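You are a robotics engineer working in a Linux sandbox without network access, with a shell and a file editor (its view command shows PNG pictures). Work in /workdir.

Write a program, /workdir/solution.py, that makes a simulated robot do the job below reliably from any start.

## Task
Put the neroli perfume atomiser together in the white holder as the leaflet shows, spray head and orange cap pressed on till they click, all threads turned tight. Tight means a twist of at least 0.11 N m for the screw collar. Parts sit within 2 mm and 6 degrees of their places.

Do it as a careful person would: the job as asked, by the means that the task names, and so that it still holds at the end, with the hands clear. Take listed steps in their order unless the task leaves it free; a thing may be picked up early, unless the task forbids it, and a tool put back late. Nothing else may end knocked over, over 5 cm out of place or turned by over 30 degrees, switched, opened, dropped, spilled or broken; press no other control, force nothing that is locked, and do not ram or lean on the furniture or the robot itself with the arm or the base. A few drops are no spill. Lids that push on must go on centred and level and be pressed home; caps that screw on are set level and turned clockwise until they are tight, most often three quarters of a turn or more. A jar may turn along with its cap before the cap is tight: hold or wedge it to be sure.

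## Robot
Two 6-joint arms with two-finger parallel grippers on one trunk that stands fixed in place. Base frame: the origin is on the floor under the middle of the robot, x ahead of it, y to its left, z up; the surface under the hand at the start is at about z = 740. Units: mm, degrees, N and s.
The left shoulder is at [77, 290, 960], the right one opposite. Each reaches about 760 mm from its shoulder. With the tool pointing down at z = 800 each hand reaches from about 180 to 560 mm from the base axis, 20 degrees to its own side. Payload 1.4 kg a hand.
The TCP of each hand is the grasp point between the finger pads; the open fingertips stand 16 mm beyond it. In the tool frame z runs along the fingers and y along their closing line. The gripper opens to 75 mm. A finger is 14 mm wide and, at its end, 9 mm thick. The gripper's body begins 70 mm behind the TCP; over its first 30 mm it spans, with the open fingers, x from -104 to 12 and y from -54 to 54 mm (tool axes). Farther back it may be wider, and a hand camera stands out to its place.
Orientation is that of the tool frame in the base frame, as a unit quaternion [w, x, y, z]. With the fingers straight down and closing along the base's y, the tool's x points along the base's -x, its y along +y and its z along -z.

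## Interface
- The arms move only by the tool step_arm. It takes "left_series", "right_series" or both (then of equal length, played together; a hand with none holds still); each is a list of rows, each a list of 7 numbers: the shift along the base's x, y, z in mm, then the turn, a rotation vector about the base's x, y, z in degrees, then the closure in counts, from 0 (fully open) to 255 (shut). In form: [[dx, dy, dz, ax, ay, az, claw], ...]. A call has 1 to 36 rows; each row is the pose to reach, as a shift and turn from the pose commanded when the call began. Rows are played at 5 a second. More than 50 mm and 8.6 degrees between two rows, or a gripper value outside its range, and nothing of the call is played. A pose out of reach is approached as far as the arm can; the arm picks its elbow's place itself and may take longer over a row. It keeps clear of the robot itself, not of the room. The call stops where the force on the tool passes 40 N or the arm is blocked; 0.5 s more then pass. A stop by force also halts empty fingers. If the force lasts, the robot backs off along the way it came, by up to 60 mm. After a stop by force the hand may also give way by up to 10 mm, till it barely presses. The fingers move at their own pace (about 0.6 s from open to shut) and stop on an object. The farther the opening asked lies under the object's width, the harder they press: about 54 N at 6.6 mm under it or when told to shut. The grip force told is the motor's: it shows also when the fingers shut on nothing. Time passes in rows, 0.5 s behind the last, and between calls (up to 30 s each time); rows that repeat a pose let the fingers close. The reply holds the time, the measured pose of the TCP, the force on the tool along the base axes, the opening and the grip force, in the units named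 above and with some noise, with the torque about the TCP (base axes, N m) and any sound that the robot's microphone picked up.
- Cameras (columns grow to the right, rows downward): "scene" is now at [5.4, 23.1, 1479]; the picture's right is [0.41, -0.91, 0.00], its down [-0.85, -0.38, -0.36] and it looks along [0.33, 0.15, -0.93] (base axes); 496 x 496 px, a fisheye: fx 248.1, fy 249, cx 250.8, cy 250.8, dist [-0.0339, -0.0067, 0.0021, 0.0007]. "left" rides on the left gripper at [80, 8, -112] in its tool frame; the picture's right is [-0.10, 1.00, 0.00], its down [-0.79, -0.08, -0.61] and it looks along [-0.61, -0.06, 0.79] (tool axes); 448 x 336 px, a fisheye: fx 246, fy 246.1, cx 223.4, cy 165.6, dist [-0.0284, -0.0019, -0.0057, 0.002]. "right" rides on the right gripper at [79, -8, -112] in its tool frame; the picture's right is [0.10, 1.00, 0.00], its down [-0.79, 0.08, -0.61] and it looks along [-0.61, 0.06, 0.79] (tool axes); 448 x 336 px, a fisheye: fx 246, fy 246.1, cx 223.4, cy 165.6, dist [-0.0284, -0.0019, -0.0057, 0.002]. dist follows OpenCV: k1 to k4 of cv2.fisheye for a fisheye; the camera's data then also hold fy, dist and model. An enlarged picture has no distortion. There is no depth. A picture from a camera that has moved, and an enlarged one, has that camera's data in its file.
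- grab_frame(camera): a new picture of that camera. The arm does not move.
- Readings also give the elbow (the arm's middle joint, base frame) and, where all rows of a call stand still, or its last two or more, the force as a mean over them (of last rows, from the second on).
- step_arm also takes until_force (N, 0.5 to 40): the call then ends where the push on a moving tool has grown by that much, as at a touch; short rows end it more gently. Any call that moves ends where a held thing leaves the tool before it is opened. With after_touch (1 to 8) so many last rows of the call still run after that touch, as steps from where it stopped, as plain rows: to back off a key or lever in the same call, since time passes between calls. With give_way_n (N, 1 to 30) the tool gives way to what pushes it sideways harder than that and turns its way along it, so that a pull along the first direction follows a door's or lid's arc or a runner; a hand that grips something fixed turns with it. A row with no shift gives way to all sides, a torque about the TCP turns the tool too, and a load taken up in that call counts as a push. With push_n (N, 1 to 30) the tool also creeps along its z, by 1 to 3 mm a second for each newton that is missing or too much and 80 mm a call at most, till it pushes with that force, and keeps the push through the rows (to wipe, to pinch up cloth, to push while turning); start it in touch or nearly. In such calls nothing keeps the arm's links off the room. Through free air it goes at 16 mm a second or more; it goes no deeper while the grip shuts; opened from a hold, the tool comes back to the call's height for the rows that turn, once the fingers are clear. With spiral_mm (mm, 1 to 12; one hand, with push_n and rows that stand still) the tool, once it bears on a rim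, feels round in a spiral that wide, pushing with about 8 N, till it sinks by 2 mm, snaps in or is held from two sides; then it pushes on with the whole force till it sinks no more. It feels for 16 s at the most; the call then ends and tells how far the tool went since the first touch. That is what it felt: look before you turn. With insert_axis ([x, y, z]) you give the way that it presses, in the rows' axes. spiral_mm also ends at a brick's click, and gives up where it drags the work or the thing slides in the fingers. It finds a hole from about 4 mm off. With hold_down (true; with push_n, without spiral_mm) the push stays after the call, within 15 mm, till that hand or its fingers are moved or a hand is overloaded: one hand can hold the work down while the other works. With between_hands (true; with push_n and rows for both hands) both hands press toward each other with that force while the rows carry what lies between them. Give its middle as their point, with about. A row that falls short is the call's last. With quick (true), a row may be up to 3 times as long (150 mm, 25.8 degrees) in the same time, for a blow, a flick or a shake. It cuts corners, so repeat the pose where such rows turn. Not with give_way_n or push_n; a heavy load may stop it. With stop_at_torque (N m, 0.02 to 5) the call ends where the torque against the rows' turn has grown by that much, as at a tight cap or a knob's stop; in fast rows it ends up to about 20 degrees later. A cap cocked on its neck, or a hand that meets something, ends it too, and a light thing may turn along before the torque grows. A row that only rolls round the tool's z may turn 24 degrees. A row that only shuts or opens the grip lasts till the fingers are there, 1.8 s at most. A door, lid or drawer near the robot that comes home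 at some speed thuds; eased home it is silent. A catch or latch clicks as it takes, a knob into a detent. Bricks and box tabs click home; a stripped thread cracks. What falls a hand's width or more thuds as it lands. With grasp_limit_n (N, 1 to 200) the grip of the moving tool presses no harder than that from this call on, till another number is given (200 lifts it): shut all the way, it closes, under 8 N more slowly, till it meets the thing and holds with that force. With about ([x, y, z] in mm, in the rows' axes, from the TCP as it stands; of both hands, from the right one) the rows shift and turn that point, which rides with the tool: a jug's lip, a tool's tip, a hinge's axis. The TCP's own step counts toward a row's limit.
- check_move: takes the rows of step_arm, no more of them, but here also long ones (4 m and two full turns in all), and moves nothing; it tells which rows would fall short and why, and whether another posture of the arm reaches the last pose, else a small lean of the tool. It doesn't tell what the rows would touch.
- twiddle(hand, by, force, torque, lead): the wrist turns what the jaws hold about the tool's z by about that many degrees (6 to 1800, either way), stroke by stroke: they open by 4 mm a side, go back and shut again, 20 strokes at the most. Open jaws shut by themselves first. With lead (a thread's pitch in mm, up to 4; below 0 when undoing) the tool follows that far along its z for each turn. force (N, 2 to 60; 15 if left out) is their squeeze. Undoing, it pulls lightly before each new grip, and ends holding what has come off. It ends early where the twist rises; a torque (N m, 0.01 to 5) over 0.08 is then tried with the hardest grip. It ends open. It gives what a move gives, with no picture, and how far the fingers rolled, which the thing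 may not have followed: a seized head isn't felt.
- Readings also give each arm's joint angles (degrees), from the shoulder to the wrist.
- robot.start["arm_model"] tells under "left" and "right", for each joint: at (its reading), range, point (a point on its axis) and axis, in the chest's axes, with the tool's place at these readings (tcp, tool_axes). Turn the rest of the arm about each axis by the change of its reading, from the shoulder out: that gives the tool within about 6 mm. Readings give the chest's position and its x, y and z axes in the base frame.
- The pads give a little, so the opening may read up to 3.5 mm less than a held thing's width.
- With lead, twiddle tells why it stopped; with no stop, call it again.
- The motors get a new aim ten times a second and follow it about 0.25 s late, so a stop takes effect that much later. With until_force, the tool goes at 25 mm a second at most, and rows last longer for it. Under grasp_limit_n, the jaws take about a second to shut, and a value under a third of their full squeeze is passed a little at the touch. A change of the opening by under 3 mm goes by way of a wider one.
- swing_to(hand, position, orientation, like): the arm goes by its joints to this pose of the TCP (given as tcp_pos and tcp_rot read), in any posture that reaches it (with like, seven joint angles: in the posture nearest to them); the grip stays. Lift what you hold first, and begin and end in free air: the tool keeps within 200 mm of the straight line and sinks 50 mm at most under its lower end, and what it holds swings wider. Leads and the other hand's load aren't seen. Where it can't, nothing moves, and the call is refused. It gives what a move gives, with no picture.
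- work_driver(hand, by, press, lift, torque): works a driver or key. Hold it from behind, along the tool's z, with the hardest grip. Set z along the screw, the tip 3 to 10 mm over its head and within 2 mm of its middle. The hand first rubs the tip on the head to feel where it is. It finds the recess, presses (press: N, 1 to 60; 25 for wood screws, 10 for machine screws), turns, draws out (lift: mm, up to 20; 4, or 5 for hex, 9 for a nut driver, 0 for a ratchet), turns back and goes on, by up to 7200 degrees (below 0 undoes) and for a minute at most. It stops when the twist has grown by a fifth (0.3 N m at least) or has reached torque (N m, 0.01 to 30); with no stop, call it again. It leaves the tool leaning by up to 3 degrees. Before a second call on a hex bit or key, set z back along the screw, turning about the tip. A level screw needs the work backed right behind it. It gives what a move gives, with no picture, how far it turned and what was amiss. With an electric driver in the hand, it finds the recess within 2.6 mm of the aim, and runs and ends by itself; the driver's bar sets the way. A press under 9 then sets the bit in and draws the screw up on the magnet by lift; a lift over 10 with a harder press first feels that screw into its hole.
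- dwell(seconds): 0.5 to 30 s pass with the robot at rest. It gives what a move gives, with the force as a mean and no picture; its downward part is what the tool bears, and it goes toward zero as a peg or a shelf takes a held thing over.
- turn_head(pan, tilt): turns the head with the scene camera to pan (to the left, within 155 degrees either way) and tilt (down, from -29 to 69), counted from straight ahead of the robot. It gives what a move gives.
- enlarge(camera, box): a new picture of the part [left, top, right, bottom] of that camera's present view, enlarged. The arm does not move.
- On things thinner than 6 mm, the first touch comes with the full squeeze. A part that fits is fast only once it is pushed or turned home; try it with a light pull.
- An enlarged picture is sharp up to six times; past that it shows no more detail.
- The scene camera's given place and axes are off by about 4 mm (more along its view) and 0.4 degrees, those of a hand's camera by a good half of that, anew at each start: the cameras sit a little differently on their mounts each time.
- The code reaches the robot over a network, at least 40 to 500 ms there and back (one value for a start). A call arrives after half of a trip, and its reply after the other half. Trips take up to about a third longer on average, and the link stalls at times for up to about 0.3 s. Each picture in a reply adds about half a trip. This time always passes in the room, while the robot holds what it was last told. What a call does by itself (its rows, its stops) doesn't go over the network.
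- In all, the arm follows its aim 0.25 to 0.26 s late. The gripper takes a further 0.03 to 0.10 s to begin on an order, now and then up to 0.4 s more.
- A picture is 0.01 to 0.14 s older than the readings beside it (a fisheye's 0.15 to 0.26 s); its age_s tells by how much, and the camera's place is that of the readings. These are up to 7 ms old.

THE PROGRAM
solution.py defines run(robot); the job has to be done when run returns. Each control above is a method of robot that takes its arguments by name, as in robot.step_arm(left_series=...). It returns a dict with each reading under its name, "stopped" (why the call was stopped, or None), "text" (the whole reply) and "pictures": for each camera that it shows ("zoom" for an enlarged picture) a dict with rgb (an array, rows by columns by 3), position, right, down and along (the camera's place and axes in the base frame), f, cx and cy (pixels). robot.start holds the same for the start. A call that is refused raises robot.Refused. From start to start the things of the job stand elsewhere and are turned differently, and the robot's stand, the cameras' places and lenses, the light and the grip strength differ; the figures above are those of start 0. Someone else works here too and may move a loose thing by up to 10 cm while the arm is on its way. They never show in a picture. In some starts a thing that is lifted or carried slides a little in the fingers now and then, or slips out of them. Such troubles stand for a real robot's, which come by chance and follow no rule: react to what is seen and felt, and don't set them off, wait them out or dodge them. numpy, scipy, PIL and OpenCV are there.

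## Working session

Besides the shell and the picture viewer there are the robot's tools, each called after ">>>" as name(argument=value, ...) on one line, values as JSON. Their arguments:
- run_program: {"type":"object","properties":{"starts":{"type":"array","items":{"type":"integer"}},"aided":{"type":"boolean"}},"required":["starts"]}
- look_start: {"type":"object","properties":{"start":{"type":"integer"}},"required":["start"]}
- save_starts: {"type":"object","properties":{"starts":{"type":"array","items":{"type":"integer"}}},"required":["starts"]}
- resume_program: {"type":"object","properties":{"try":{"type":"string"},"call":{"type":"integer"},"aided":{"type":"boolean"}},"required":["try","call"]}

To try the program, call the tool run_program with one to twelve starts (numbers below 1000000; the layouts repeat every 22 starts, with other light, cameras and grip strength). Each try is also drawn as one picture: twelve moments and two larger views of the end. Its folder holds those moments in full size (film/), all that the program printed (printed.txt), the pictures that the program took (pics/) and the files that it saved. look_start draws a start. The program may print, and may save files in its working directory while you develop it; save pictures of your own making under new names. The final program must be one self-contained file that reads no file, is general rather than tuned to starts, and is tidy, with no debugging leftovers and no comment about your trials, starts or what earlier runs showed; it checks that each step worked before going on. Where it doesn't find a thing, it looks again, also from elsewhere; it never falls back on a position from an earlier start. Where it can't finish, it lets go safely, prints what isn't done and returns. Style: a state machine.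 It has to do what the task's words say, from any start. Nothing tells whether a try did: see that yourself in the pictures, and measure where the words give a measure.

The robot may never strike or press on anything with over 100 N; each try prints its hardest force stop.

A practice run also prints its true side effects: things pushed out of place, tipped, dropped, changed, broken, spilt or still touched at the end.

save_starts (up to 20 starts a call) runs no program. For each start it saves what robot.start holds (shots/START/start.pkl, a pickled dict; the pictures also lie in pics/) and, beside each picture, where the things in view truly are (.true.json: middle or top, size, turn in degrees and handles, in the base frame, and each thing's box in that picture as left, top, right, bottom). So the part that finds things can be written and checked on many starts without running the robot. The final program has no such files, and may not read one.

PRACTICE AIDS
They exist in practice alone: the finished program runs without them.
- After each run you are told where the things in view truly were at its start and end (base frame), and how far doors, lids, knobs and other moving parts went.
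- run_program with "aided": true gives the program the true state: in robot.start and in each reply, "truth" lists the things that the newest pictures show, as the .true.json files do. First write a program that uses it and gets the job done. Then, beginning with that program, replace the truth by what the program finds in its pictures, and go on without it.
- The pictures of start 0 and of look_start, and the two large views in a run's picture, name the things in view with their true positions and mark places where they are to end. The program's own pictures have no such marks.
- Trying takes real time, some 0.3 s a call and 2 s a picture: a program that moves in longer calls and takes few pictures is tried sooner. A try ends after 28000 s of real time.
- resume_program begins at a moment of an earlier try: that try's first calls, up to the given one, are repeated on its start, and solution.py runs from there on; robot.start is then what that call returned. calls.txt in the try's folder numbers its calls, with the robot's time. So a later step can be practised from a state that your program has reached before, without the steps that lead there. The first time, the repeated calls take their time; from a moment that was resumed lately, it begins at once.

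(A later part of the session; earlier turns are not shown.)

```bash
cd /workdir; cat src/d_parts.py src/e_survey.py
```

```text
# ---------------------------------------------------------------- the things, measured in mm

def hull_planes(points):
    return np.unique(ConvexHull(points).equations.round(6), axis=0)


def label_lines(half_width, y, low, high):
    x = np.copysign(half_width, y)
    corners = [(x, y, low), (-x, y, low), (-x, y, high), (x, y, high)]
    return [(corners[k], corners[(k + 1) % 4]) for k in range(4)]


class Thing:
    """A thing's shape, its origin's height over the table, and its half size and span of heights from there."""

    def __init__(self, name, shape, foot, half_size, span, period=None):
        self.name, self.shape, self.foot = name, shape, foot
        self.half_size, self.span, self.period = half_size, span, period
        self.middle = Z * np.mean(span)

    def corners(self):
        x, y = self.half_size
        if self.period:
            outline = [(x, y), (-x, y), (-x, -y), (x, -y)]
        else:
            outline = [(x * np.cos(a), x * np.sin(a)) for a in np.radians(np.arange(0, 360, 30))]
        return np.array([(u, v, z) for z in self.span for u, v in outline])

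    def levels(self, place):
        """The heights of its lowest and its highest point."""
        heights = carry(place, self.corners())[:, 2]
        return heights.min(), heights.max()

    def resting(self, rotation, spot, level=TABLE_Z):
        """Its pose, turned like this, with its middle over the spot and its lowest point on that level."""
        place = pose(np.r_[spot[:2], 0] - rotation @ self.middle, rotation)
        return raised(place, level - self.levels(place)[0])


class Part(Thing):
    """A thing that the hands take.

    The fingertips grip it tip_height over its origin, with its axis pad_depth behind them; when it has fallen over,
    they grip it at hold along its axis. The other heights are those of its origin over the holder: where it clears
    the work, where it enters a close fit, under which it has entered that, and where it sits.
    """

    def __init__(self, *thing, grip_width, tip_height, pad_depth, hold, squeeze, clear=0, entry=0, caught=0, seat=0):
        super().__init__(*thing)
        self.grip_width, self.tip_height, self.pad_depth = grip_width, tip_height, pad_depth
        self.hold, self.squeeze = hold, squeeze
        self.clear, self.entry, self.caught, self.seat = clear, entry, caught, seat


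HOLDER = Thing("white holder", Shape(
    lines=rectangle(42, 34.1, 0) + rectangle(24.5, 17.4, 0) + posts(42, 34.1, -27.4, 0) + rectangle(42, 34.1, -27.4),
    boxes=[((-42, -34.1, -27.4), (42, 34.1, 0)), ((-64, -11, -27.4), (64, 11, -23.4))]), 27.4, (42, 34), (-27.4, 0), 180)
STAND = Part("pump stand", Shape(
    lines=rectangle(32, 16, 82) + rectangle(32, 16, 73) + rectangle(32, 32, 5.5) + rectangle(32, 32, 0)
    + posts(32, 14, 5.5, 73) + posts(26.3, 14, 5.5, 73),
    boxes=[((-32, -16, 73), (32, 16, 82)), ((-32, -14, 0), (-26.3, 14, 82)), ((26.3, -14, 0), (32, 14, 82)),
           ((-32, -32, 0), (32, 32, 5.5))]),
    0, (32, 16), (0, 82), 180, grip_width=32, tip_height=70, pad_depth=7, hold=70, squeeze=25)
FLASK = Part("flask", Shape(
    borders=label_lines(15.3, -15.1, 29.6, 52.5) + label_lines(15.3, 15.1, 29.6, 52.5),
    rounded=[((-22.1, -15, -1.1), (22.1, 15, 66), 3.7)], rings=[(80.9, 8.5), (80.9, 6.7)], walls=[(67, 80, 8.65)],
    boxes=[((-20.8, -13.7, 0.3), (20.8, 13.7, 64.7)), ((-18, -15, 4), (18, 15, 61))], drums=[(64, 80.9, 8.45)]),
    0, (22, 15), (0, 81), 180,
    grip_width=44, tip_height=33, pad_depth=14, hold=42, squeeze=35, clear=0, entry=0, caught=-15, seat=-20)
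PUMP = Part("pump", Shape(
    rings=[(0.6, 8), (12.4, 5.85), (18.5, 1.75), (-69, 1.2)],
    walls=[(1.5, 12, 6.05), (13, 18.3, 1.95), (-14, -1, 4.7), (-68, -23, 1.2)],
    drums=[(0.5, 0.6, 8), (0, 12.4, 5.85), (0, 18.5, 1.75), (-15, 0, 4.7), (-69, 0, 1.2)]), 82, (8, 8), (-69, 19),
    grip_width=12, tip_height=5, pad_depth=4.5, hold=9, squeeze=30, clear=130, entry=78, caught=65, seat=61)
COLLAR = Part("collar", Shape(
    rings=[(0, 14.2), (1.5, 14.2), (15.4, 11.6), (15.4, 6.6)], walls=[(2, 15.4, 11.6)],
    drums=[(0, 1.5, 14.2), (0, 15.4, 11.6)]), 0, (14, 14), (0, 15.4),
    grip_width=23, tip_height=6.5, pad_depth=4.5, hold=10, squeeze=28, clear=80, entry=66, caught=61, seat=51)
HEAD = Part("spray head", Shape(
    rings=[(0, 7.1), (13.6, 6.85)], walls=[(0, 13, 7.1)], drums=[(0, 13.6, 6.85), (0, 13, 7.1)]), 0, (7, 7), (0, 14),
    grip_width=14, tip_height=4, pad_depth=5, hold=10, squeeze=40, clear=80, entry=80, caught=81, seat=75)
CAP = Part("orange cap", Shape(
    rings=[(0, 14.95), (0, 12.3), (42.4, 14.6)], walls=[(0, 41.5, 14.95)], drums=[(0, 42.4, 14.6), (0, 41.5, 14.95)]),
    0, (15, 15), (0, 42.6),
    grip_width=30, tip_height=18, pad_depth=12, hold=25, squeeze=40, clear=90, entry=67.3, caught=61, seat=53.3)
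PARTS = [FLASK, PUMP, COLLAR, HEAD, CAP]
# For the parts whose ends look alike but for a hole: a radius within the hole, and one on the rim round it.
BORES = {HEAD: (2.0, 5.4), CAP: (8.0, 13.6)}

# A finger in the tool frame, by levels: z, its far edge's x, its thickness. Its near edge runs straight.
FINGER_LEVELS = [(16.0, -7.7, 3.2), (-11.4, -32.4, 8.0), (-33.1, -52.0, 17.1), (-62.0, -100.0, 28.0)]
FINGER_NEAR_X, FINGER_TIP_Z = 5.7, 16.0
# How far a finger's far edge may touch things, by levels: z and x.
FINGER_REACH = [(-60.0, -104.0), (-45.0, -90.0), (-17.0, -60.0), (3.5, -34.0), (16.0, -7.7)]


def finger_solid(sign):
    corners = [[(x, sign * y, z) for x in (far, FINGER_NEAR_X) for y in (0.4, thick)] for z, far, thick in FINGER_LEVELS]
    return Shape(hulls=[hull_planes(a + b) for a, b in zip(corners, corners[1:])])


FINGER_SOLIDS = {sign: finger_solid(sign) for sign in (-1, 1)}


def finger_outline(width):
    """The outline of the open fingers as the hand's camera sees it."""
    lines = []
    for sign in (-1, 1):
        def at(x, out, z):
            return x, sign * (width / 2 + out), z
        lines += [(at(5.67, 3.46, 14.48), at(5.67, 8.05, -11.43)), (at(5.67, 8.05, -11.43), at(5.67, 17.12, -33.14)),
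                  (at(5.67, 1.00, 15.98), at(5.67, 2.85, 15.98)), (at(4.65, 0.48, 15.98), at(-7.74, 0.48, 15.98)),
                  (at(-9.59, 0.48, 13.93), at(-44.61, 2.51, -24.98))]
    return Shape(lines=lines)


@functools.lru_cache(maxsize=None)
def hand_points(width):
    """Points on the outside of the fingers, the palm and the camera, in the tool frame."""
    points = []
    heights, _, thicknesses = np.array(FINGER_LEVELS[::-1]).T
    for z in np.r_[np.arange(16, 4, -2.5), np.arange(3.5, -63, -4), -72]:
        far, thick = np.interp(z, *np.array(FINGER_REACH).T), max(np.interp(z, heights, thicknesses), 8)
        for x in np.linspace(far, FINGER_NEAR_X, int((FINGER_NEAR_X - far) / 14) + 2):
            points += [(x, sign * (width / 2 + out), z) for sign in (-1, 1) for out in (0, thick)]
    points += [(x, y, z) for x in np.linspace(-104, 12, 8) for y in np.linspace(-43, 43, 7) for z in (-70, -85, -100)]
    points += [(x, 0, -118) for x in (20, 35, 50, 65)]
    points += [(x, y, z) for x, z in ((70, -120), (88, -106), (102, -124)) for y in (-20, -7, 7, 20)]
    return np.array(points, float)


# ---------------------------------------------------------------- finding things on the table

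CELL = 2.0
GRID = np.dstack(np.meshgrid(np.arange(140, 900, CELL), np.arange(-820, 820, CELL), indexing="ij"))
UNDER_PLATE = (GRID[..., 0] < PLATE_FRONT) & (np.abs(GRID[..., 1]) < PLATE_HALF_WIDTH)


def cell_of(points):
    cells = np.round((np.asarray(points)[..., :2] - GRID[0, 0]) / CELL).astype(int)
    return np.clip(cells, 0, np.array(GRID.shape[:2]) - 1)


def disc(radius):
    size = 2 * int(round(radius)) + 1
    return cv2.getStructuringElement(cv2.MORPH_ELLIPSE, (size, size))


def wood_pixels(red, yellow):
    """The pixels of the commonest tint; warm tints count more than those of grey and white things."""
    weights = np.exp(5 * np.minimum(red + yellow, 0.8))
    counts, steps, _ = np.histogram2d(red.ravel(), yellow.ravel(), 60, [(-0.3, 0.9)] * 2, weights=weights.ravel())
    row, column = np.unravel_index(cv2.GaussianBlur(counts, (0, 0), 3).argmax(), counts.shape)
    distance = np.hypot(red - steps[row], yellow - steps[column])
    return distance < distance.min() + 0.15


def colour_classes(picture):
    """Masks of the colours that matter, judged against the wood of the table in the same picture."""
    logs = np.log(picture.smooth + 4)
    red, yellow, light = logs[..., 0] - logs[..., 1], logs[..., 1] - logs[..., 2], logs.mean(axis=2)
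    woody = wood_pixels(red, yellow)
    red, yellow = red - np.median(red[woody]), yellow - np.median(yellow[woody])
    wood = (red + yellow > -0.28) & (red < 0.1) & (yellow < 0.2) & (light > np.median(light[woody]) - 0.9)
    weight = (wood & (red < 0.07) & (light > np.median(light[woody]) - 0.45)).astype(np.float32) + 0.02 * woody + 1e-5
    light = light - cv2.blur(light * weight, (151, 151)) / cv2.blur(weight, (151, 151))
    neutral = (red + yellow < -0.3) & (red > -0.3)
    return {"wood": wood & (light > -0.75),
            HOLDER: neutral & (light > -0.1),
            PUMP: neutral & (light > 0),
            STAND: neutral & (light < 0),
            FLASK: (red > 0.08) & (red < 0.42) & (yellow > -0.25) & (yellow < 0.15) & (light > -1.0),
            COLLAR: (yellow > 0.2) & (yellow > 1.6 * red),
            HEAD: (light < -0.8) & (red < 0.15),
            CAP: (red > 0.27) & (yellow > 0.08) & (yellow < 0.6)}


def silhouette(picture, points):
    """The mask that these base-frame points enclose in the picture."""
    mask = np.zeros((picture.height, picture.width), np.uint8)
    pixels = np.clip(picture.pixels_of(points), -4000, 4000)
    return cv2.fillConvexPoly(mask, cv2.convexHull(pixels.round().astype(np.int32)), 1)


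def nearness(spots, around):
    """How likely a part is to lie there, when it is expected somewhere round a point."""
    return np.clip((620 - np.linalg.norm(spots - around[:2], axis=-1)) / 320, 0, 1)


class Survey:
    """Wide pictures of the table, laid onto a grid of it."""

    # For each thing: the height of its colour's middle, the radius it fills, and the ring around that is free of it.
    BLOBS = {HOLDER: (27, 34, 60, 76), STAND: (42, 30, 66, 80), FLASK: (42, 18, 42, 56), PUMP: (7, 6, 20, 28),
             COLLAR: (9, 12, 22, 30), HEAD: (7, 6, 13, 19), CAP: (22, 14, 32, 42)}

    def __init__(self, pictures, classes=None):
        self.pictures, self.laid = pictures, {}
        self.classes = classes or [colour_classes(picture) for picture in pictures]

    def without(self, known, hands):
        """The survey with the known things and the arms taken for bare wood; what has a colour of its own stays on the holder."""
        blocks = [(thing, carry(place, block)) for thing, place in known.items() for block in blocks_of(thing)]
        blocks += [(hand, block) for hand in hands for block in arm_blocks(hand.side, hand.reading)]
        classes = [{colour: mask.copy() for colour, mask in masks.items()} for masks in self.classes]
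        for (picture, masks), (owner, points) in itertools.product(zip(self.pictures, classes), blocks):
            covered = cv2.dilate(silhouette(picture, points), disc(4)) > 0
            for colour in ("wood", PUMP, STAND) if owner is HOLDER else masks:
                masks[colour][covered] = colour == "wood"
        return Survey(self.pictures, classes)

    def lay(self, masks, z):
        """Mean of the pictures' masks on the level z, and where any picture shows that level."""
        total, seen = np.zeros((2, *GRID.shape[:2]), np.float32)
        for picture, mask in zip(self.pictures, masks):
            corners = GRID[[0, -1, -1, 0], [0, 0, -1, -1]].mean(axis=0) + 100 * np.array([(0, 0), (1, 0), (1, 1), (0, 1)])
            rays = carry(inverse(picture.pose), np.c_[corners, np.full(4, z)])
            lens = np.array([[picture.focal[0], 0, picture.centre[0]], [0, picture.focal[1], picture.centre[1]], Z])
            warp = lens @ np.linalg.lstsq(np.c_[((corners - GRID[0, 0]) / CELL)[:, ::-1], np.ones(4)], rays, rcond=None)[0].T
            both = cv2.warpPerspective(np.dstack([mask, np.ones_like(mask)]).astype(np.float32), warp, GRID.shape[1::-1],
                                       flags=cv2.INTER_LINEAR | cv2.WARP_INVERSE_MAP)
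            total, seen = total + both[..., 0], seen + both[..., 1]
        return total / np.maximum(seen, 1e-3), seen > 0.5

    def share(self, colour, z, inner, outer):
        """How much of the ring between two radii around each cell has this colour."""
        ring = disc(outer / CELL).astype(np.float32)
        if inner:
            hole = disc(inner / CELL)
            ring -= np.pad(hole, (len(ring) - len(hole)) // 2)
        if (colour, z) not in self.laid:
            self.laid[colour, z] = self.lay([masks[colour] for masks in self.classes], z)[0]
        return cv2.filter2D(self.laid[colour, z], -1, ring / ring.sum())

    def blob(self, thing, fallen):
        """The level at which the thing's colour is looked for, and its three radii."""
        height, *radii = self.BLOBS[thing]
        return TABLE_Z + (min(height, thing.half_size[1] + 5) if fallen else height), *radii

    def lookalikes(self, part):
        """A map, from 0 to 1, of where something has the colour of this part."""
        z, radius, _, _ = self.blob(part, True)
        return np.clip(4 * self.share(part, z, 0, radius + 6), 0, 1)

    def candidates(self, thing, around=None, fallen=False, lookalikes=0, count=5):
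        """Places where the colours suit the thing, the likeliest first, each with a weight.

        The weight is low far from the point that the thing is expected round, and where it has lookalikes.
        """
        z, radius, inner, outer = self.blob(thing, fallen)
        weight = np.min([np.linalg.norm(GRID - arm_base(side)[:2], axis=2) for side in SIDES], axis=0) < 790
        weight = weight * ~UNDER_PLATE * (1 - 0.6 * lookalikes) * (1 if around is None else nearness(GRID, around))
        score = self.share(thing, z, 0, radius) * np.clip(1 - 1.7 * self.share(thing, z, inner, outer), 0, 1)
        score *= np.clip(5 * self.share("wood", z, inner, outer + 15), 0, 1) * weight
        score = cv2.GaussianBlur(score, (0, 0), max(radius / 4 / CELL, 0.7))
        peaks = np.argwhere((score == maximum_filter(score, int(2 * inner / CELL))) & (score > 0.05))
        peaks = peaks[np.argsort(-score[peaks[:, 0], peaks[:, 1]])[:count]]
        return [(np.r_[GRID[row, column], z], weight[row, column]) for row, column in peaks]

    def heights(self):
        """A map of how high things may stand, by how much of the wood they hide."""
        masks = [cv2.morphologyEx((~classes["wood"]).astype(np.uint8), cv2.MORPH_CLOSE, disc(2)) for classes in self.classes]
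        masks = [cv2.morphologyEx(mask, cv2.MORPH_OPEN, disc(3)) for mask in masks]
        heights = np.full(GRID.shape[:2], TABLE_Z, np.float32)
        standing = np.ones(GRID.shape[:2], bool)
        for z in TABLE_Z + np.arange(0, 170, 6):
            standing &= self.lay(masks, z)[0] > 0.5
            heights[standing] = z + 6
        heights[standing] = TABLE_Z + 300
        wood = cv2.morphologyEx((self.share("wood", TABLE_Z, 0, 20) > 0.9).astype(np.uint8), cv2.MORPH_OPEN, disc(8))
        table = cv2.fillConvexPoly(np.zeros_like(wood), cv2.convexHull(cv2.findNonZero(wood)), 1)
        heights[(table == 0) & (np.linalg.norm(GRID, axis=2) < 550)] = TABLE_Z
        heights[UNDER_PLATE] = PLATE_TOP
        return heights

    def bare_spots(self):
        """Spots of the table with nothing but wood round them."""
        return GRID[::20, ::20][self.share("wood", TABLE_Z, 0, 45)[::20, ::20] > 0.97]


def blocks_of(thing):
    """Convex blocks that hold the thing, as their corners."""
    def block(x, y, low, high):
        return np.array([(u, v, z) for u in (-x, x) for v in (-y, y) for z in (low, high)])
    extra = {HOLDER: [block(64, 11, -27.4, -21)], STAND: [block(32, 32, 0, 5.5), block(32, 16, 0, 82)]}
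    return extra.get(thing, []) + ([] if thing is STAND else [thing.corners()])


def doubt_of(place, *sigmas):
    """The covariance, in a thing's own axes, of shifts along and turns about the base's axes."""
    back = np.kron(np.eye(2), place[:3, :3].T)
    return back @ variances(*sigmas) @ back.T


def upright_turns(thing):
    return [turn(Z * yaw) for yaw in (np.arange(0, thing.period, 5) if thing.period else [0])]


def fallen_turns(part):
    """The ways in which a part can lie on its side or stand on its head."""
    sides = [turn(Z * yaw) @ turn(Y * 90) @ turn(Z * roll)
             for yaw in range(0, 180 if part in (HEAD, CAP) else 360, 10) for roll in ((0, 90) if part.period else (0,))]
    return sides + ([turn(Y * 180)] if part is COLLAR else [])


def on_ray(picture, thing, rotation, point, known):
    """The thing at rest on the table or the holder, turned like this, with its middle seen at this point."""
    eye, height = picture.pose[:3, 3], carry(thing.resting(rotation, point, 0), thing.middle)[2]
    for level in ([known[HOLDER][2, 3]] if HOLDER in known and lies(pose(0 * Z, rotation)) else []) + [TABLE_Z]:
        spot = eye + (point - eye) * (level + height - eye[2]) / (point[2] - eye[2])
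        if level == TABLE_Z or (np.abs(carry(inverse(known[HOLDER]), spot)[:2]) < HOLDER.half_size).all():
            return thing.resting(rotation, spot, level)


def outlines(picture, thing, place):
    """The masks of the thing and of the thing grown by some millimetres; of the pump, only its head."""
    corners = thing.corners()
    if thing is PUMP:
        corners[:, 2] = np.maximum(corners[:, 2], 0)
    return [silhouette(picture, carry(place, corners + grow * np.sign(corners - corners.mean(axis=0)))) > 0 for grow in (0, 8)]


def colour_share(picture, classes, thing, place):
    """How well the thing's colour fills its outline and, unless that colour is common, keeps within it."""
    colours, (outline, nearby) = classes[thing], outlines(picture, thing, place)
    if thing in (PUMP, STAND):
        return min(1.0, (colours & outline).sum() / max((0.25 if thing is PUMP else 0.65) * outline.sum(), 1))
    return (colours & outline).sum() / max((colours & nearby).sum(), 0.15 * outline.sum(), 1)


def table_share(picture, classes, thing, place, known):
    """How sure the wood or the known things round its outline make it that the thing is on the table, and no drawing."""
    outline, nearby = outlines(picture, thing, place)
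    ground = classes["wood"].copy()
    for other, at in known.items():
        for block in blocks_of(other):
            ground |= silhouette(picture, carry(at, block)) > 0
    return min(1.0, 3 * (ground & nearby & ~outline).sum() / max((nearby & ~outline).sum(), 1))


def overlaps(thing, place, known):
    """Whether the thing, at this place, would stand within one of the known things."""
    foot = np.r_[carry(place, thing.middle)[:2], thing.levels(place)[0] + 5]
    return any((np.abs(carry(inverse(at), foot) - other.middle) < (*other.half_size, np.ptp(other.span) / 2)).all()
               for other, at in known.items() if other is not thing and {thing, other} != {PUMP, STAND})


def right_way_round(picture, part, place):
    """The pose of the cap or the head, turned end for end if the end in view says so: its open end shows a dark hole."""
    eye = carry(inverse(place), picture.pose[:3, 3]) - part.middle
    if part not in BORES or abs(eye[2]) - part.middle[2] < 0.1 * np.linalg.norm(eye):
        return place
    end, across = part.middle * (1 + np.sign(eye[2])), unit(np.cross(eye, Z))
    inside, around = BORES[part]
    hole, rim = (np.median(picture.sample(picture.smooth[..., 0], picture.pixels_of(carry(place, end + np.outer(steps, across)))[None]))
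                 for steps in (np.linspace(-inside, inside, 9), np.add.outer((-around, around), (-0.4, 0, 0.4)).ravel()))
    return place if (hole < 0.75 * rim) == (eye[2] < 0) else place @ about(part.middle, turn(Y * 180))


def locate(picture, thing, middle, known, window=12.0, fallen=False):
    """Fit the thing, at rest near the blob's middle; its base-frame pose and how sure that is."""
    to_camera, eye = inverse(picture.pose), picture.pose[:3, 3]
    blockers = [(other.shape, to_camera @ place, 1.0) for other, place in known.items() if other is not thing]
    if fallen:
        guesses = [on_ray(picture, thing, rotation, middle, known) for rotation in fallen_turns(thing)]
    else:
        guesses = [pose((*middle[:2], TABLE_Z + thing.foot), rotation) for rotation in upright_turns(thing)]
    classes = colour_classes(picture)
    best = (None, 0.0)
    for frame in search_shape(picture, thing.shape, [to_camera @ guess for guess in guesses], window, blockers, count=8):
        guess = min(guesses, key=lambda other: np.abs((to_camera @ other - frame)[:3, :3]).sum())
        lean = 6 if lies(guess) else 0.4
        prior = near(to_camera @ guess, doubt_of(guess, 30, 30, 8, lean, lean, 15))
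        fit = fit_shape([picture], thing.shape, frame, prior, blockers, (4, 3, 2, 2))
        place = picture.pose @ fit.frame
        worth = fit.support * colour_share(picture, classes, thing, place) * table_share(picture, classes, thing, place, known)
        if not fallen:
            place = upright(place[:3, 3], heading(place[:3, 0]))
        ray = unit(place[:3, 3] - eye)
        place = pose(ray * (thing.levels(guess)[0] - thing.levels(place)[0]) / ray[2]) @ place
        if worth > best[1] and not overlaps(thing, place, known):
            best = (place, worth)
    return best


def locate_part(picture, part, middle, known, fallen):
    """The pose of the part whose middle is seen near this point, and how sure that is. The pump can stand only in its stand."""
    if part is PUMP and STAND in known and np.linalg.norm(middle[:2] - known[STAND][:2, 3]) < 6:
        return locate(picture, PUMP, known[STAND][:3, 3], known, 2)
    window = {PUMP: 44, STAND: 25, FLASK: 22}.get(part, 12)
    options = [(None, 0.0)]
    if part is not PUMP:
        middle = carry(on_ray(picture, part, np.eye(3), middle, known), part.middle)
        options.append(locate(picture, part, middle, known, window))
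    if fallen:
        place, worth = locate(picture, part, middle, known, window, fallen=True)
        options.append((place, 0.93 * worth))
    place, worth = max(options, key=lambda option: option[1])
    return right_way_round(picture, part, place) if fallen and worth else place, worth


class Lookout:
    """The camera in the robot's head."""

    def __init__(self, robot):
        self.robot, self.lens = robot, Picture(robot.start["pictures"]["scene"])

    def face(self, point):
        tilt = np.degrees(np.arctan2(1485 - point[2], np.hypot(*point[:2]) - 25))
        self.robot.turn_head(pan=float(heading(point)), tilt=float(min(tilt, 68)))

    def picture(self, offset, half):
        middle = np.clip(self.lens.centre + offset, half, self.lens.width - half)
        box = [int(value) for value in (*(middle - half), *(middle + half))]
        picture = Picture(self.robot.enlarge(camera="scene", box=box)["pictures"]["zoom"])
        self.lens.pose = picture.pose
        return picture

    def close_up(self, point):
        return self.picture(self.lens.pixels_of(point) - self.lens.centre, 42)

    def find_holder(self):
        pictures = []
        for pan in (-40, 40, 0):
            self.robot.turn_head(pan=pan, tilt=56)
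            pictures.append(self.picture(0, 85))
        best = (None, 0.55)
        for middle, _ in Survey(pictures).candidates(HOLDER, count=6):
            self.face(middle)
            best = max(best, locate(self.picture(0, 42), HOLDER, middle, {}, 16), key=lambda found: found[1])
            if best[1] > 0.7:
                break
        return best[0]

    def overview(self):
        return Survey([self.picture(np.array([right, down]), 62) for right in (-58, 58) for down in (-58, 58)])
```

```bash
cd /workdir; cat src/f_hand.py
```

```text
# ---------------------------------------------------------------- a hand: where it truly is, its moves, its camera

class Trouble(Exception):
    """A step did not come out as it should."""


class Hopeless(Exception):
    """The job can't be finished."""


def claw_for(width):
    return float(np.clip(255 * (1 - width / 75), 0, 255))


def way_between(side, start, end, shares):
    """Poses on a way that sweeps round the arm's base and keeps the wrist's roll inside its range."""
    base = arm_base(side)
    parts = []
    for tool in (start, end):
        bearing = heading(tool[:3, 3] - base)
        yaw = wrap(heading(tool[:3, 1]) - 90 - bearing)
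        parts.append((np.r_[turn(-Z * bearing) @ (tool[:3, 3] - base), bearing, yaw], turn(-Z * (bearing + yaw)) @ tool[:3, :3]))
    (first, first_rest), (last, last_rest) = parts
    rest = turn_vector(last_rest @ first_rest.T)
    poses = []
    for share in shares:
        *place, bearing, yaw = first + share * (last - first)
        poses.append(pose(base + turn(Z * bearing) @ place, turn(Z * (bearing + yaw)) @ turn(share * rest) @ first_rest))
    return poses


def gap_between(a, b):
    """Distance (mm) and angle (degrees) between two poses."""
    return np.linalg.norm(a[:3, 3] - b[:3, 3]), np.linalg.norm(turn_vector(a[:3, :3] @ b[:3, :3].T))


class Hand:
    """One arm. A Kalman filter, fed by its camera, tracks how far the tool lies from its readings."""

    # Joint offsets, shift and turn of the arm's base, shift and turn of the tool, and errors that come and go.
    SIGMAS = np.r_[[1.3] * 3, [2.2] * 3, 9, 9, 3, 0.4, 0.4, 0.8, [1.5] * 3, [0.4] * 3, [1.2] * 3, [0.3] * 3]
    # What is added to the last of these when a picture shows that the tool has jumped in its play.
    SLACK = variances(*[0] * 18, 2.5, 2.5, 2.5, 0.4, 0.4, 0.4)
    # By how many degrees each joint trails its command.
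    FRICTION = np.array([0.17, 0.32, 0.24, 0.2, 0.1, 0.12])
    # The torque (N m) that a joint gives for each degree it trails.
    STIFFNESS = np.radians([80, 80, 80, 10, 10, 10])

    def __init__(self, robot, side):
        self.robot, self.side = robot, side
        self.errors, self.spread = np.zeros(24), variances(*self.SIGMAS)
        self.reading = self.held = self.grip = self.held_width = None
        self.clicked = False
        self.note(robot.start)
        self.command, self.claw, self.push = self.reading, 0.0, 0.0
        self.sag, self.drag = np.zeros(6), np.zeros(6)
        self.lens = Picture(robot.start["pictures"][side])
        self.given_mount = self.mount = inverse(self.reading) @ self.lens.pose
        self.anchored = False
        self.shunned = []

    @property
    def holding(self):
        return self.held is not None and self.grip_force > 2 and abs(self.width - self.held_width) < 2.5

    def note(self, reply):
        w, x, y, z = reply[self.side + "_tcp_rot"]
        self.moved_to(pose(reply[self.side + "_tcp_pos"], Rotation.from_quat([x, y, z, w]).as_matrix()))
        self.width, self.grip_force = reply[self.side + "_width"], reply[self.side + "_grip_force"]
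        self.force = np.array(reply[self.side + "_contact_force"], float)
        self.torque = np.array(reply[self.side + "_torque"], float)
        self.clicked |= any(sound in reply.get("text", "") for sound in ("heard: snap", "heard: click"))
        return reply

    def moved_to(self, reading):
        if self.reading is not None:
            distance, angle = gap_between(reading, self.reading)
            keep = np.r_[np.ones(18), np.full(6, np.exp(-(distance + 3 * angle) / 120))]
            self.errors = keep * self.errors
            self.spread = self.spread * np.outer(keep, keep) + np.diag((1 - keep ** 2) * self.SIGMAS ** 2)
        self.reading = reading

    def effects(self, reading):
        """The shift and turn of the tool, in the base's axes, that each error causes."""
        lever = adjoint(pose(reading[:3, 3] - arm_base(self.side)))
        return np.c_[joint_effects(self.side, reading), lever, np.kron(np.eye(2), reading[:3, :3]), np.eye(6)]

    @property
    def tool(self):
        error = self.effects(self.reading) @ self.errors
        return pose(self.reading[:3, 3] + error[:3], turn(error[3:]) @ self.reading[:3, :3])

    def reading_at(self, tool):
        reading = tool
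        for _ in range(3):
            error = self.effects(reading) @ self.errors
            reading = pose(tool[:3, 3] - error[:3], turn(-error[3:]) @ tool[:3, :3])
        return reading

    def step(self, rows, **options):
        return self.note(self.robot.step_arm(**{self.side + "_series": np.array(rows).tolist()}, **options))

    def play(self, readings, push=None, **options):
        """Go through these poses, given as the readings would tell them.

        Each joint's command leads by its sag, its friction and what makes the tool push down by so many newtons.
        Without a push the hand is in free air, and its sag is learnt from where it comes to rest.
        """
        start, last, commands = self.command, self.reading, []
        pushes = np.interp(np.arange(len(readings)), [-1, min(3, len(readings) - 1)], [self.push, push or 0])
        for goal, self.push in zip(readings, pushes):
            joints = joint_effects(self.side, goal)
            share = np.clip(joint_turns(joints, last, goal) / 0.2, -1, 1)
            self.drag, last = self.drag + np.abs(share) * (np.sign(share) * self.FRICTION - self.drag), goal
            load = -self.push * np.degrees(joints[2]) / 1000 / self.STIFFNESS
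            self.command = with_joints_turned(self.side, goal, self.sag + self.drag + load)
            commands.append(self.command)
        distance, angle = gap_between(start, commands[0])
        commands[:0] = way_between(self.side, start, commands[0], np.linspace(0, 1, int(max(distance / 40, angle / 7)) + 2)[1:-1])
        try:
            reply = self.step([[*(command[:3, 3] - start[:3, 3]), *turn_vector(command[:3, :3] @ start[:3, :3].T), self.claw]
                               for command in commands], **options)
        except self.robot.Refused as refusal:
            self.command = start
            raise Trouble(f"a move was refused: {refusal}") from refusal
        pressing = push is None and self.force[2] > 4 and (self.reading - last)[2, 3] > 2
        halted = reply["stopped"] or "out of reach" in reply["text"]
        astray = push is None and not halted and gap_between(self.reading, last)[0] > 30
        if "commanded pose is now the measured one" in reply["text"]:
            self.command, self.push, self.drag = self.reading, 0.0, np.zeros(6)
        elif halted or (astray and not pressing):
            self.command, self.push, self.drag = with_joints_turned(self.side, self.reading, self.sag), 0.0, np.zeros(6)
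        elif push is None and not pressing:
            lag = self.drag + joint_turns(joints, self.reading, last)
            self.drag = np.clip(lag, -self.FRICTION, self.FRICTION)
            sag = self.sag + 0.7 * (lag - self.drag)
            self.sag = np.clip(sag, -2, 2)
            self.command = with_joints_turned(self.side, self.command, self.sag - sag)
        if pressing or astray:
            raise Trouble(f"the {self.side} hand met something on its way")
        if self.held and not self.holding:
            raise Trouble(f"the {self.held.name} slipped in the fingers")
        return reply

    def follow(self, tools, **options):
        return self.play([self.reading_at(tool) for tool in tools], **options)

    def stay(self, push=None, **options):
        return self.play([self.reading] * (2 + int(abs(self.push - (push or 0)) / 3)), push, **options)

    def move(self, goal, pace=40.0, **options):
        """Move smoothly to a true pose, by at most pace mm a row."""
        end = self.reading_at(goal)
        probe = way_between(self.side, self.reading, end, np.linspace(0, 1, 7))
        steps = np.array([gap_between(a, b) for a, b in zip(probe, probe[1:])]).max(axis=0) * 6
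        count = int(1.5 * max(steps[0] / pace, steps[1] / 7.0)) + 1
        shares = np.arange(1, count + 1) / count
        readings = way_between(self.side, self.reading, end, shares ** 2 * (3 - 2 * shares))
        reply = self.play(readings[:24], **options)
        return reply if reply["stopped"] or count <= 24 else self.move(goal, pace, **options)

    def reach(self, goal, within=3.0, pace=40.0, tries=4):
        """Move through free air till the tool is so near the goal; its height counts half, and a degree as 1.5 mm."""
        for _ in range(tries):
            miss = np.linalg.norm((goal[:3, 3] - self.tool[:3, 3]) * (1, 1, 0.5))
            if max(miss, 1.5 * gap_between(goal, self.tool)[1]) < within:
                return
            reply = self.move(goal, pace)
            if reply["stopped"]:
                raise Trouble(f"the {self.side} hand was stopped on its way")

    def lower(self, goal, step=6.0, urge=0.0):
        """Go straight down to the goal in short steps that take out sideways errors; a stall is urged with so many N."""
        stalls = 0
        for _ in range(int((self.tool[2, 3] - goal[2, 3]) / step) + 9):
            above = self.tool[2, 3] - goal[2, 3]
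            if above < 1.2:
                break
            reply = self.move(raised(goal, max(0, above - step)), pace=6, push=urge * stalls, until_force=12)
            stalls = stalls + 1 if above - (self.tool[2, 3] - goal[2, 3]) < 0.25 * min(step, above) else 0
            if reply["stopped"] or stalls > 1:
                break

    def lift(self, height):
        """Go straight up, slowly at first."""
        start = self.tool
        for _ in range(int(height / 20) + 5):
            done = self.tool[2, 3] - start[2, 3]
            if done > height - 2:
                break
            self.move(way_up(self.side, start, min(height, done + (10 if done < 5 else 24)))[1], pace=8)

    def open(self, width):
        self.held = None
        if self.push:
            self.stay(push=0)
        self.claw = claw_for(width)
        self.step([[0] * 6 + [self.claw]] * 3)

    def shut(self, squeeze):
        self.claw = claw_for(0)
        for _ in range(4):
            self.step([[0] * 6 + [self.claw]] * 3, grasp_limit_n=squeeze)
            if self.grip_force > 0.5 * squeeze:
                break

    def picture(self, points, margin):
        """An enlarged picture around these points of the camera's frame, or None if they are out of view."""
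        pixels = self.lens.project(points)
        size = np.array([self.lens.width, self.lens.height])
        spare = margin * self.lens.focal[0] / np.linalg.norm(points, axis=1).min()
        low, high = np.maximum(pixels.min(axis=0) - spare, 0), np.minimum(pixels.max(axis=0) + spare, size)
        if (high - low).min() < 12:
            return None
        half = np.clip((high - low).max() / 2, 40, size.min() / 2)
        middle = np.clip((low + high) / 2, half, size - half)
        box = [int(value) for value in (*(middle - half), *(middle + half))]
        picture = Picture(self.robot.enlarge(camera=self.side, box=box)["pictures"]["zoom"])
        self.moved_to(picture.pose @ inverse(self.given_mount))
        return picture

    def close_up(self, point):
        """An enlarged picture round a point of the base frame, with the camera's true pose."""
        picture = self.picture(carry(inverse(self.tool @ self.mount), [point]), 70)
        if picture is not None:
            picture.pose = self.tool @ self.mount
        return picture

    def overview(self):
        pictures = [self.picture(np.array([(side, -0.7, 1), (0, 0.3, 1)]), 0) for side in (-1, 1)]
        for picture in pictures:
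            picture.pose = self.tool @ self.mount
        return Survey(pictures)

    def calibrate(self):
        """Find the camera's true place on the hand from the outline of the open fingers."""
        outline, given = finger_outline(self.width), inverse(self.given_mount)
        picture = self.picture(carry(given, np.array(outline.lines).reshape(-1, 3)), 3)
        frames = [given @ pose(depth * unit(self.given_mount[:3, 3])) for depth in (-6, -3, 0, 3, 6)]
        spread = adjoint(given) @ variances(2.5, 2.5, 2.5, 0.3, 0.3, 0.3) @ adjoint(given).T
        fits = [fit_shape([picture], outline, frame, near(given, spread), reaches=(5, 3, 2, 2))
                for frame in search_shape(picture, outline, frames, 8, count=2)]
        best = max(fits, key=lambda fit: fit.support)
        if best.support > 0.5:
            self.mount = inverse(best.frame)

    def blockers(self, places, thing):
        """All that may hide the thing from the camera."""
        from_tool = inverse(self.mount)
        from_base = inverse(self.tool @ self.mount)
        found = [(FINGER_SOLIDS[sign], from_tool @ pose(Y * sign * self.width / 2), 1.0) for sign in (-1, 1)]
        found += [(other.shape, from_base @ place, 0.8) for other, place in places.items() if other not in (thing, self.held)]
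        if self.held not in (None, thing):
            found.append((self.held.shape, from_tool @ self.grip, 1.0))
        return found

    def learn(self, slope, before, change, information):
        """Update the filter from a fit that moved a thing by change, whose covariance was before."""
        gain = self.spread @ slope.T @ np.linalg.inv(before)
        after = np.linalg.inv(np.linalg.inv(before) + information)
        self.errors = self.errors + gain @ change
        self.spread = self.spread - gain @ (before - after) @ gain.T

    def look_at(self, thing, places, doubt, picture=None, least=0.45, enough=0, fallen=False):
        """Fit a thing that stands near its known place, with that covariance; its place, or None if it isn't seen.

        If not enough points of its edges can be in view, the known place stands.
        """
        def expected():
            slope = -adjoint(pose(-self.tool[:3, 3]) @ places[thing]) @ self.effects(self.reading)
            before = slope @ self.spread @ slope.T + doubt
            return inverse(self.tool @ self.mount) @ places[thing], slope, before
        frame, slope, before = expected()
        window = float(np.clip(3 * np.sqrt(np.linalg.eigvalsh(before[:3, :3]).max()), 4, 55))
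        picture = picture or self.picture(carry(frame, thing.corners()), window)
        if picture is None:
            return None
        frame, slope, before = expected()
        blockers = self.blockers(places, thing)
        if len(visible_edges(picture, thing.shape, frame, blockers)[0]) < enough:
            return places[thing]
        fit = best_fit(picture, thing, frame, before, window, blockers)
        if fit.support < 0.62:
            wider = before + slope @ self.SLACK @ slope.T
            other = best_fit(picture, thing, frame, wider, window + 4, blockers)
            if other.support > fit.support + 0.15:
                fit, before, self.spread = other, wider, self.spread + self.SLACK
        if fit.support < least:
            return None
        self.learn(slope, before, twist_of(inverse(frame) @ fit.frame), fit.information)
        picture.pose = self.tool @ self.mount
        return right_way_round(picture, thing, picture.pose @ fit.frame) if fallen else picture.pose @ fit.frame

    def look_at_held(self, places, picture=None):
        """Measure how the held thing sits in the fingers, where it may have slid; whether it is there, or else hidden."""
        frame = inverse(self.mount) @ self.grip
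        spread = adjoint(self.grip) @ variances(2.5, 0.8, 3, 1.2, 4, 1.2) @ adjoint(self.grip).T
        fits = []
        for scale in (1, 3):
            picture = picture or self.picture(carry(frame, self.held.corners()), 6 * scale)
            fits.append(best_fit(picture, self.held, frame, spread * scale ** 2, 7 * scale, self.blockers(places, self.held)))
            best, picture = max(fits, key=lambda fit: fit.support), None
            if best.count < 12:
                return True
            if best.support > 0.55:
                break
        if best.support > 0.45:
            self.grip = self.mount @ best.frame
        return best.support > 0.45


def best_fit(picture, thing, frame, spread, window, blockers):
    """Search for the thing around a pose with this covariance and fit it there; more widely if that goes badly."""
    prior, fits = near(frame, spread), []
    usual = 0.9 * len(visible_edges(picture, thing.shape, frame, blockers)[0]) + 1
    shows = np.array([1, 1, bool(thing.period)])
    sizes, axes = np.linalg.eigh(spread[3:, 3:] * np.outer(shows, shows))
    for sigmas, count, reaches in ((2.5, 3, (6, 4, 3, 2, 2)), (4.5, 6, (12, 8, 5, 3, 2, 2))):
        steps = int(min(sigmas * np.sqrt(sizes[-1]), 90) / 3)
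        frames = [frame @ about(thing.middle, turn(3 * step * axes[:, -1])) for step in range(-steps, steps + 1)]
        starts = [frame] + search_shape(picture, thing.shape, frames, window, blockers, count=count, blur=2.5)
        fits += [fit_shape([picture], thing.shape, start, prior, blockers, reaches) for start in starts]
        best = max(fits, key=lambda fit: fit.support * min(1, fit.count / usual) ** 0.5 - 0.005 * np.square(prior(fit.frame)).sum())
        if best.support > 0.62:
            break
    return best
```

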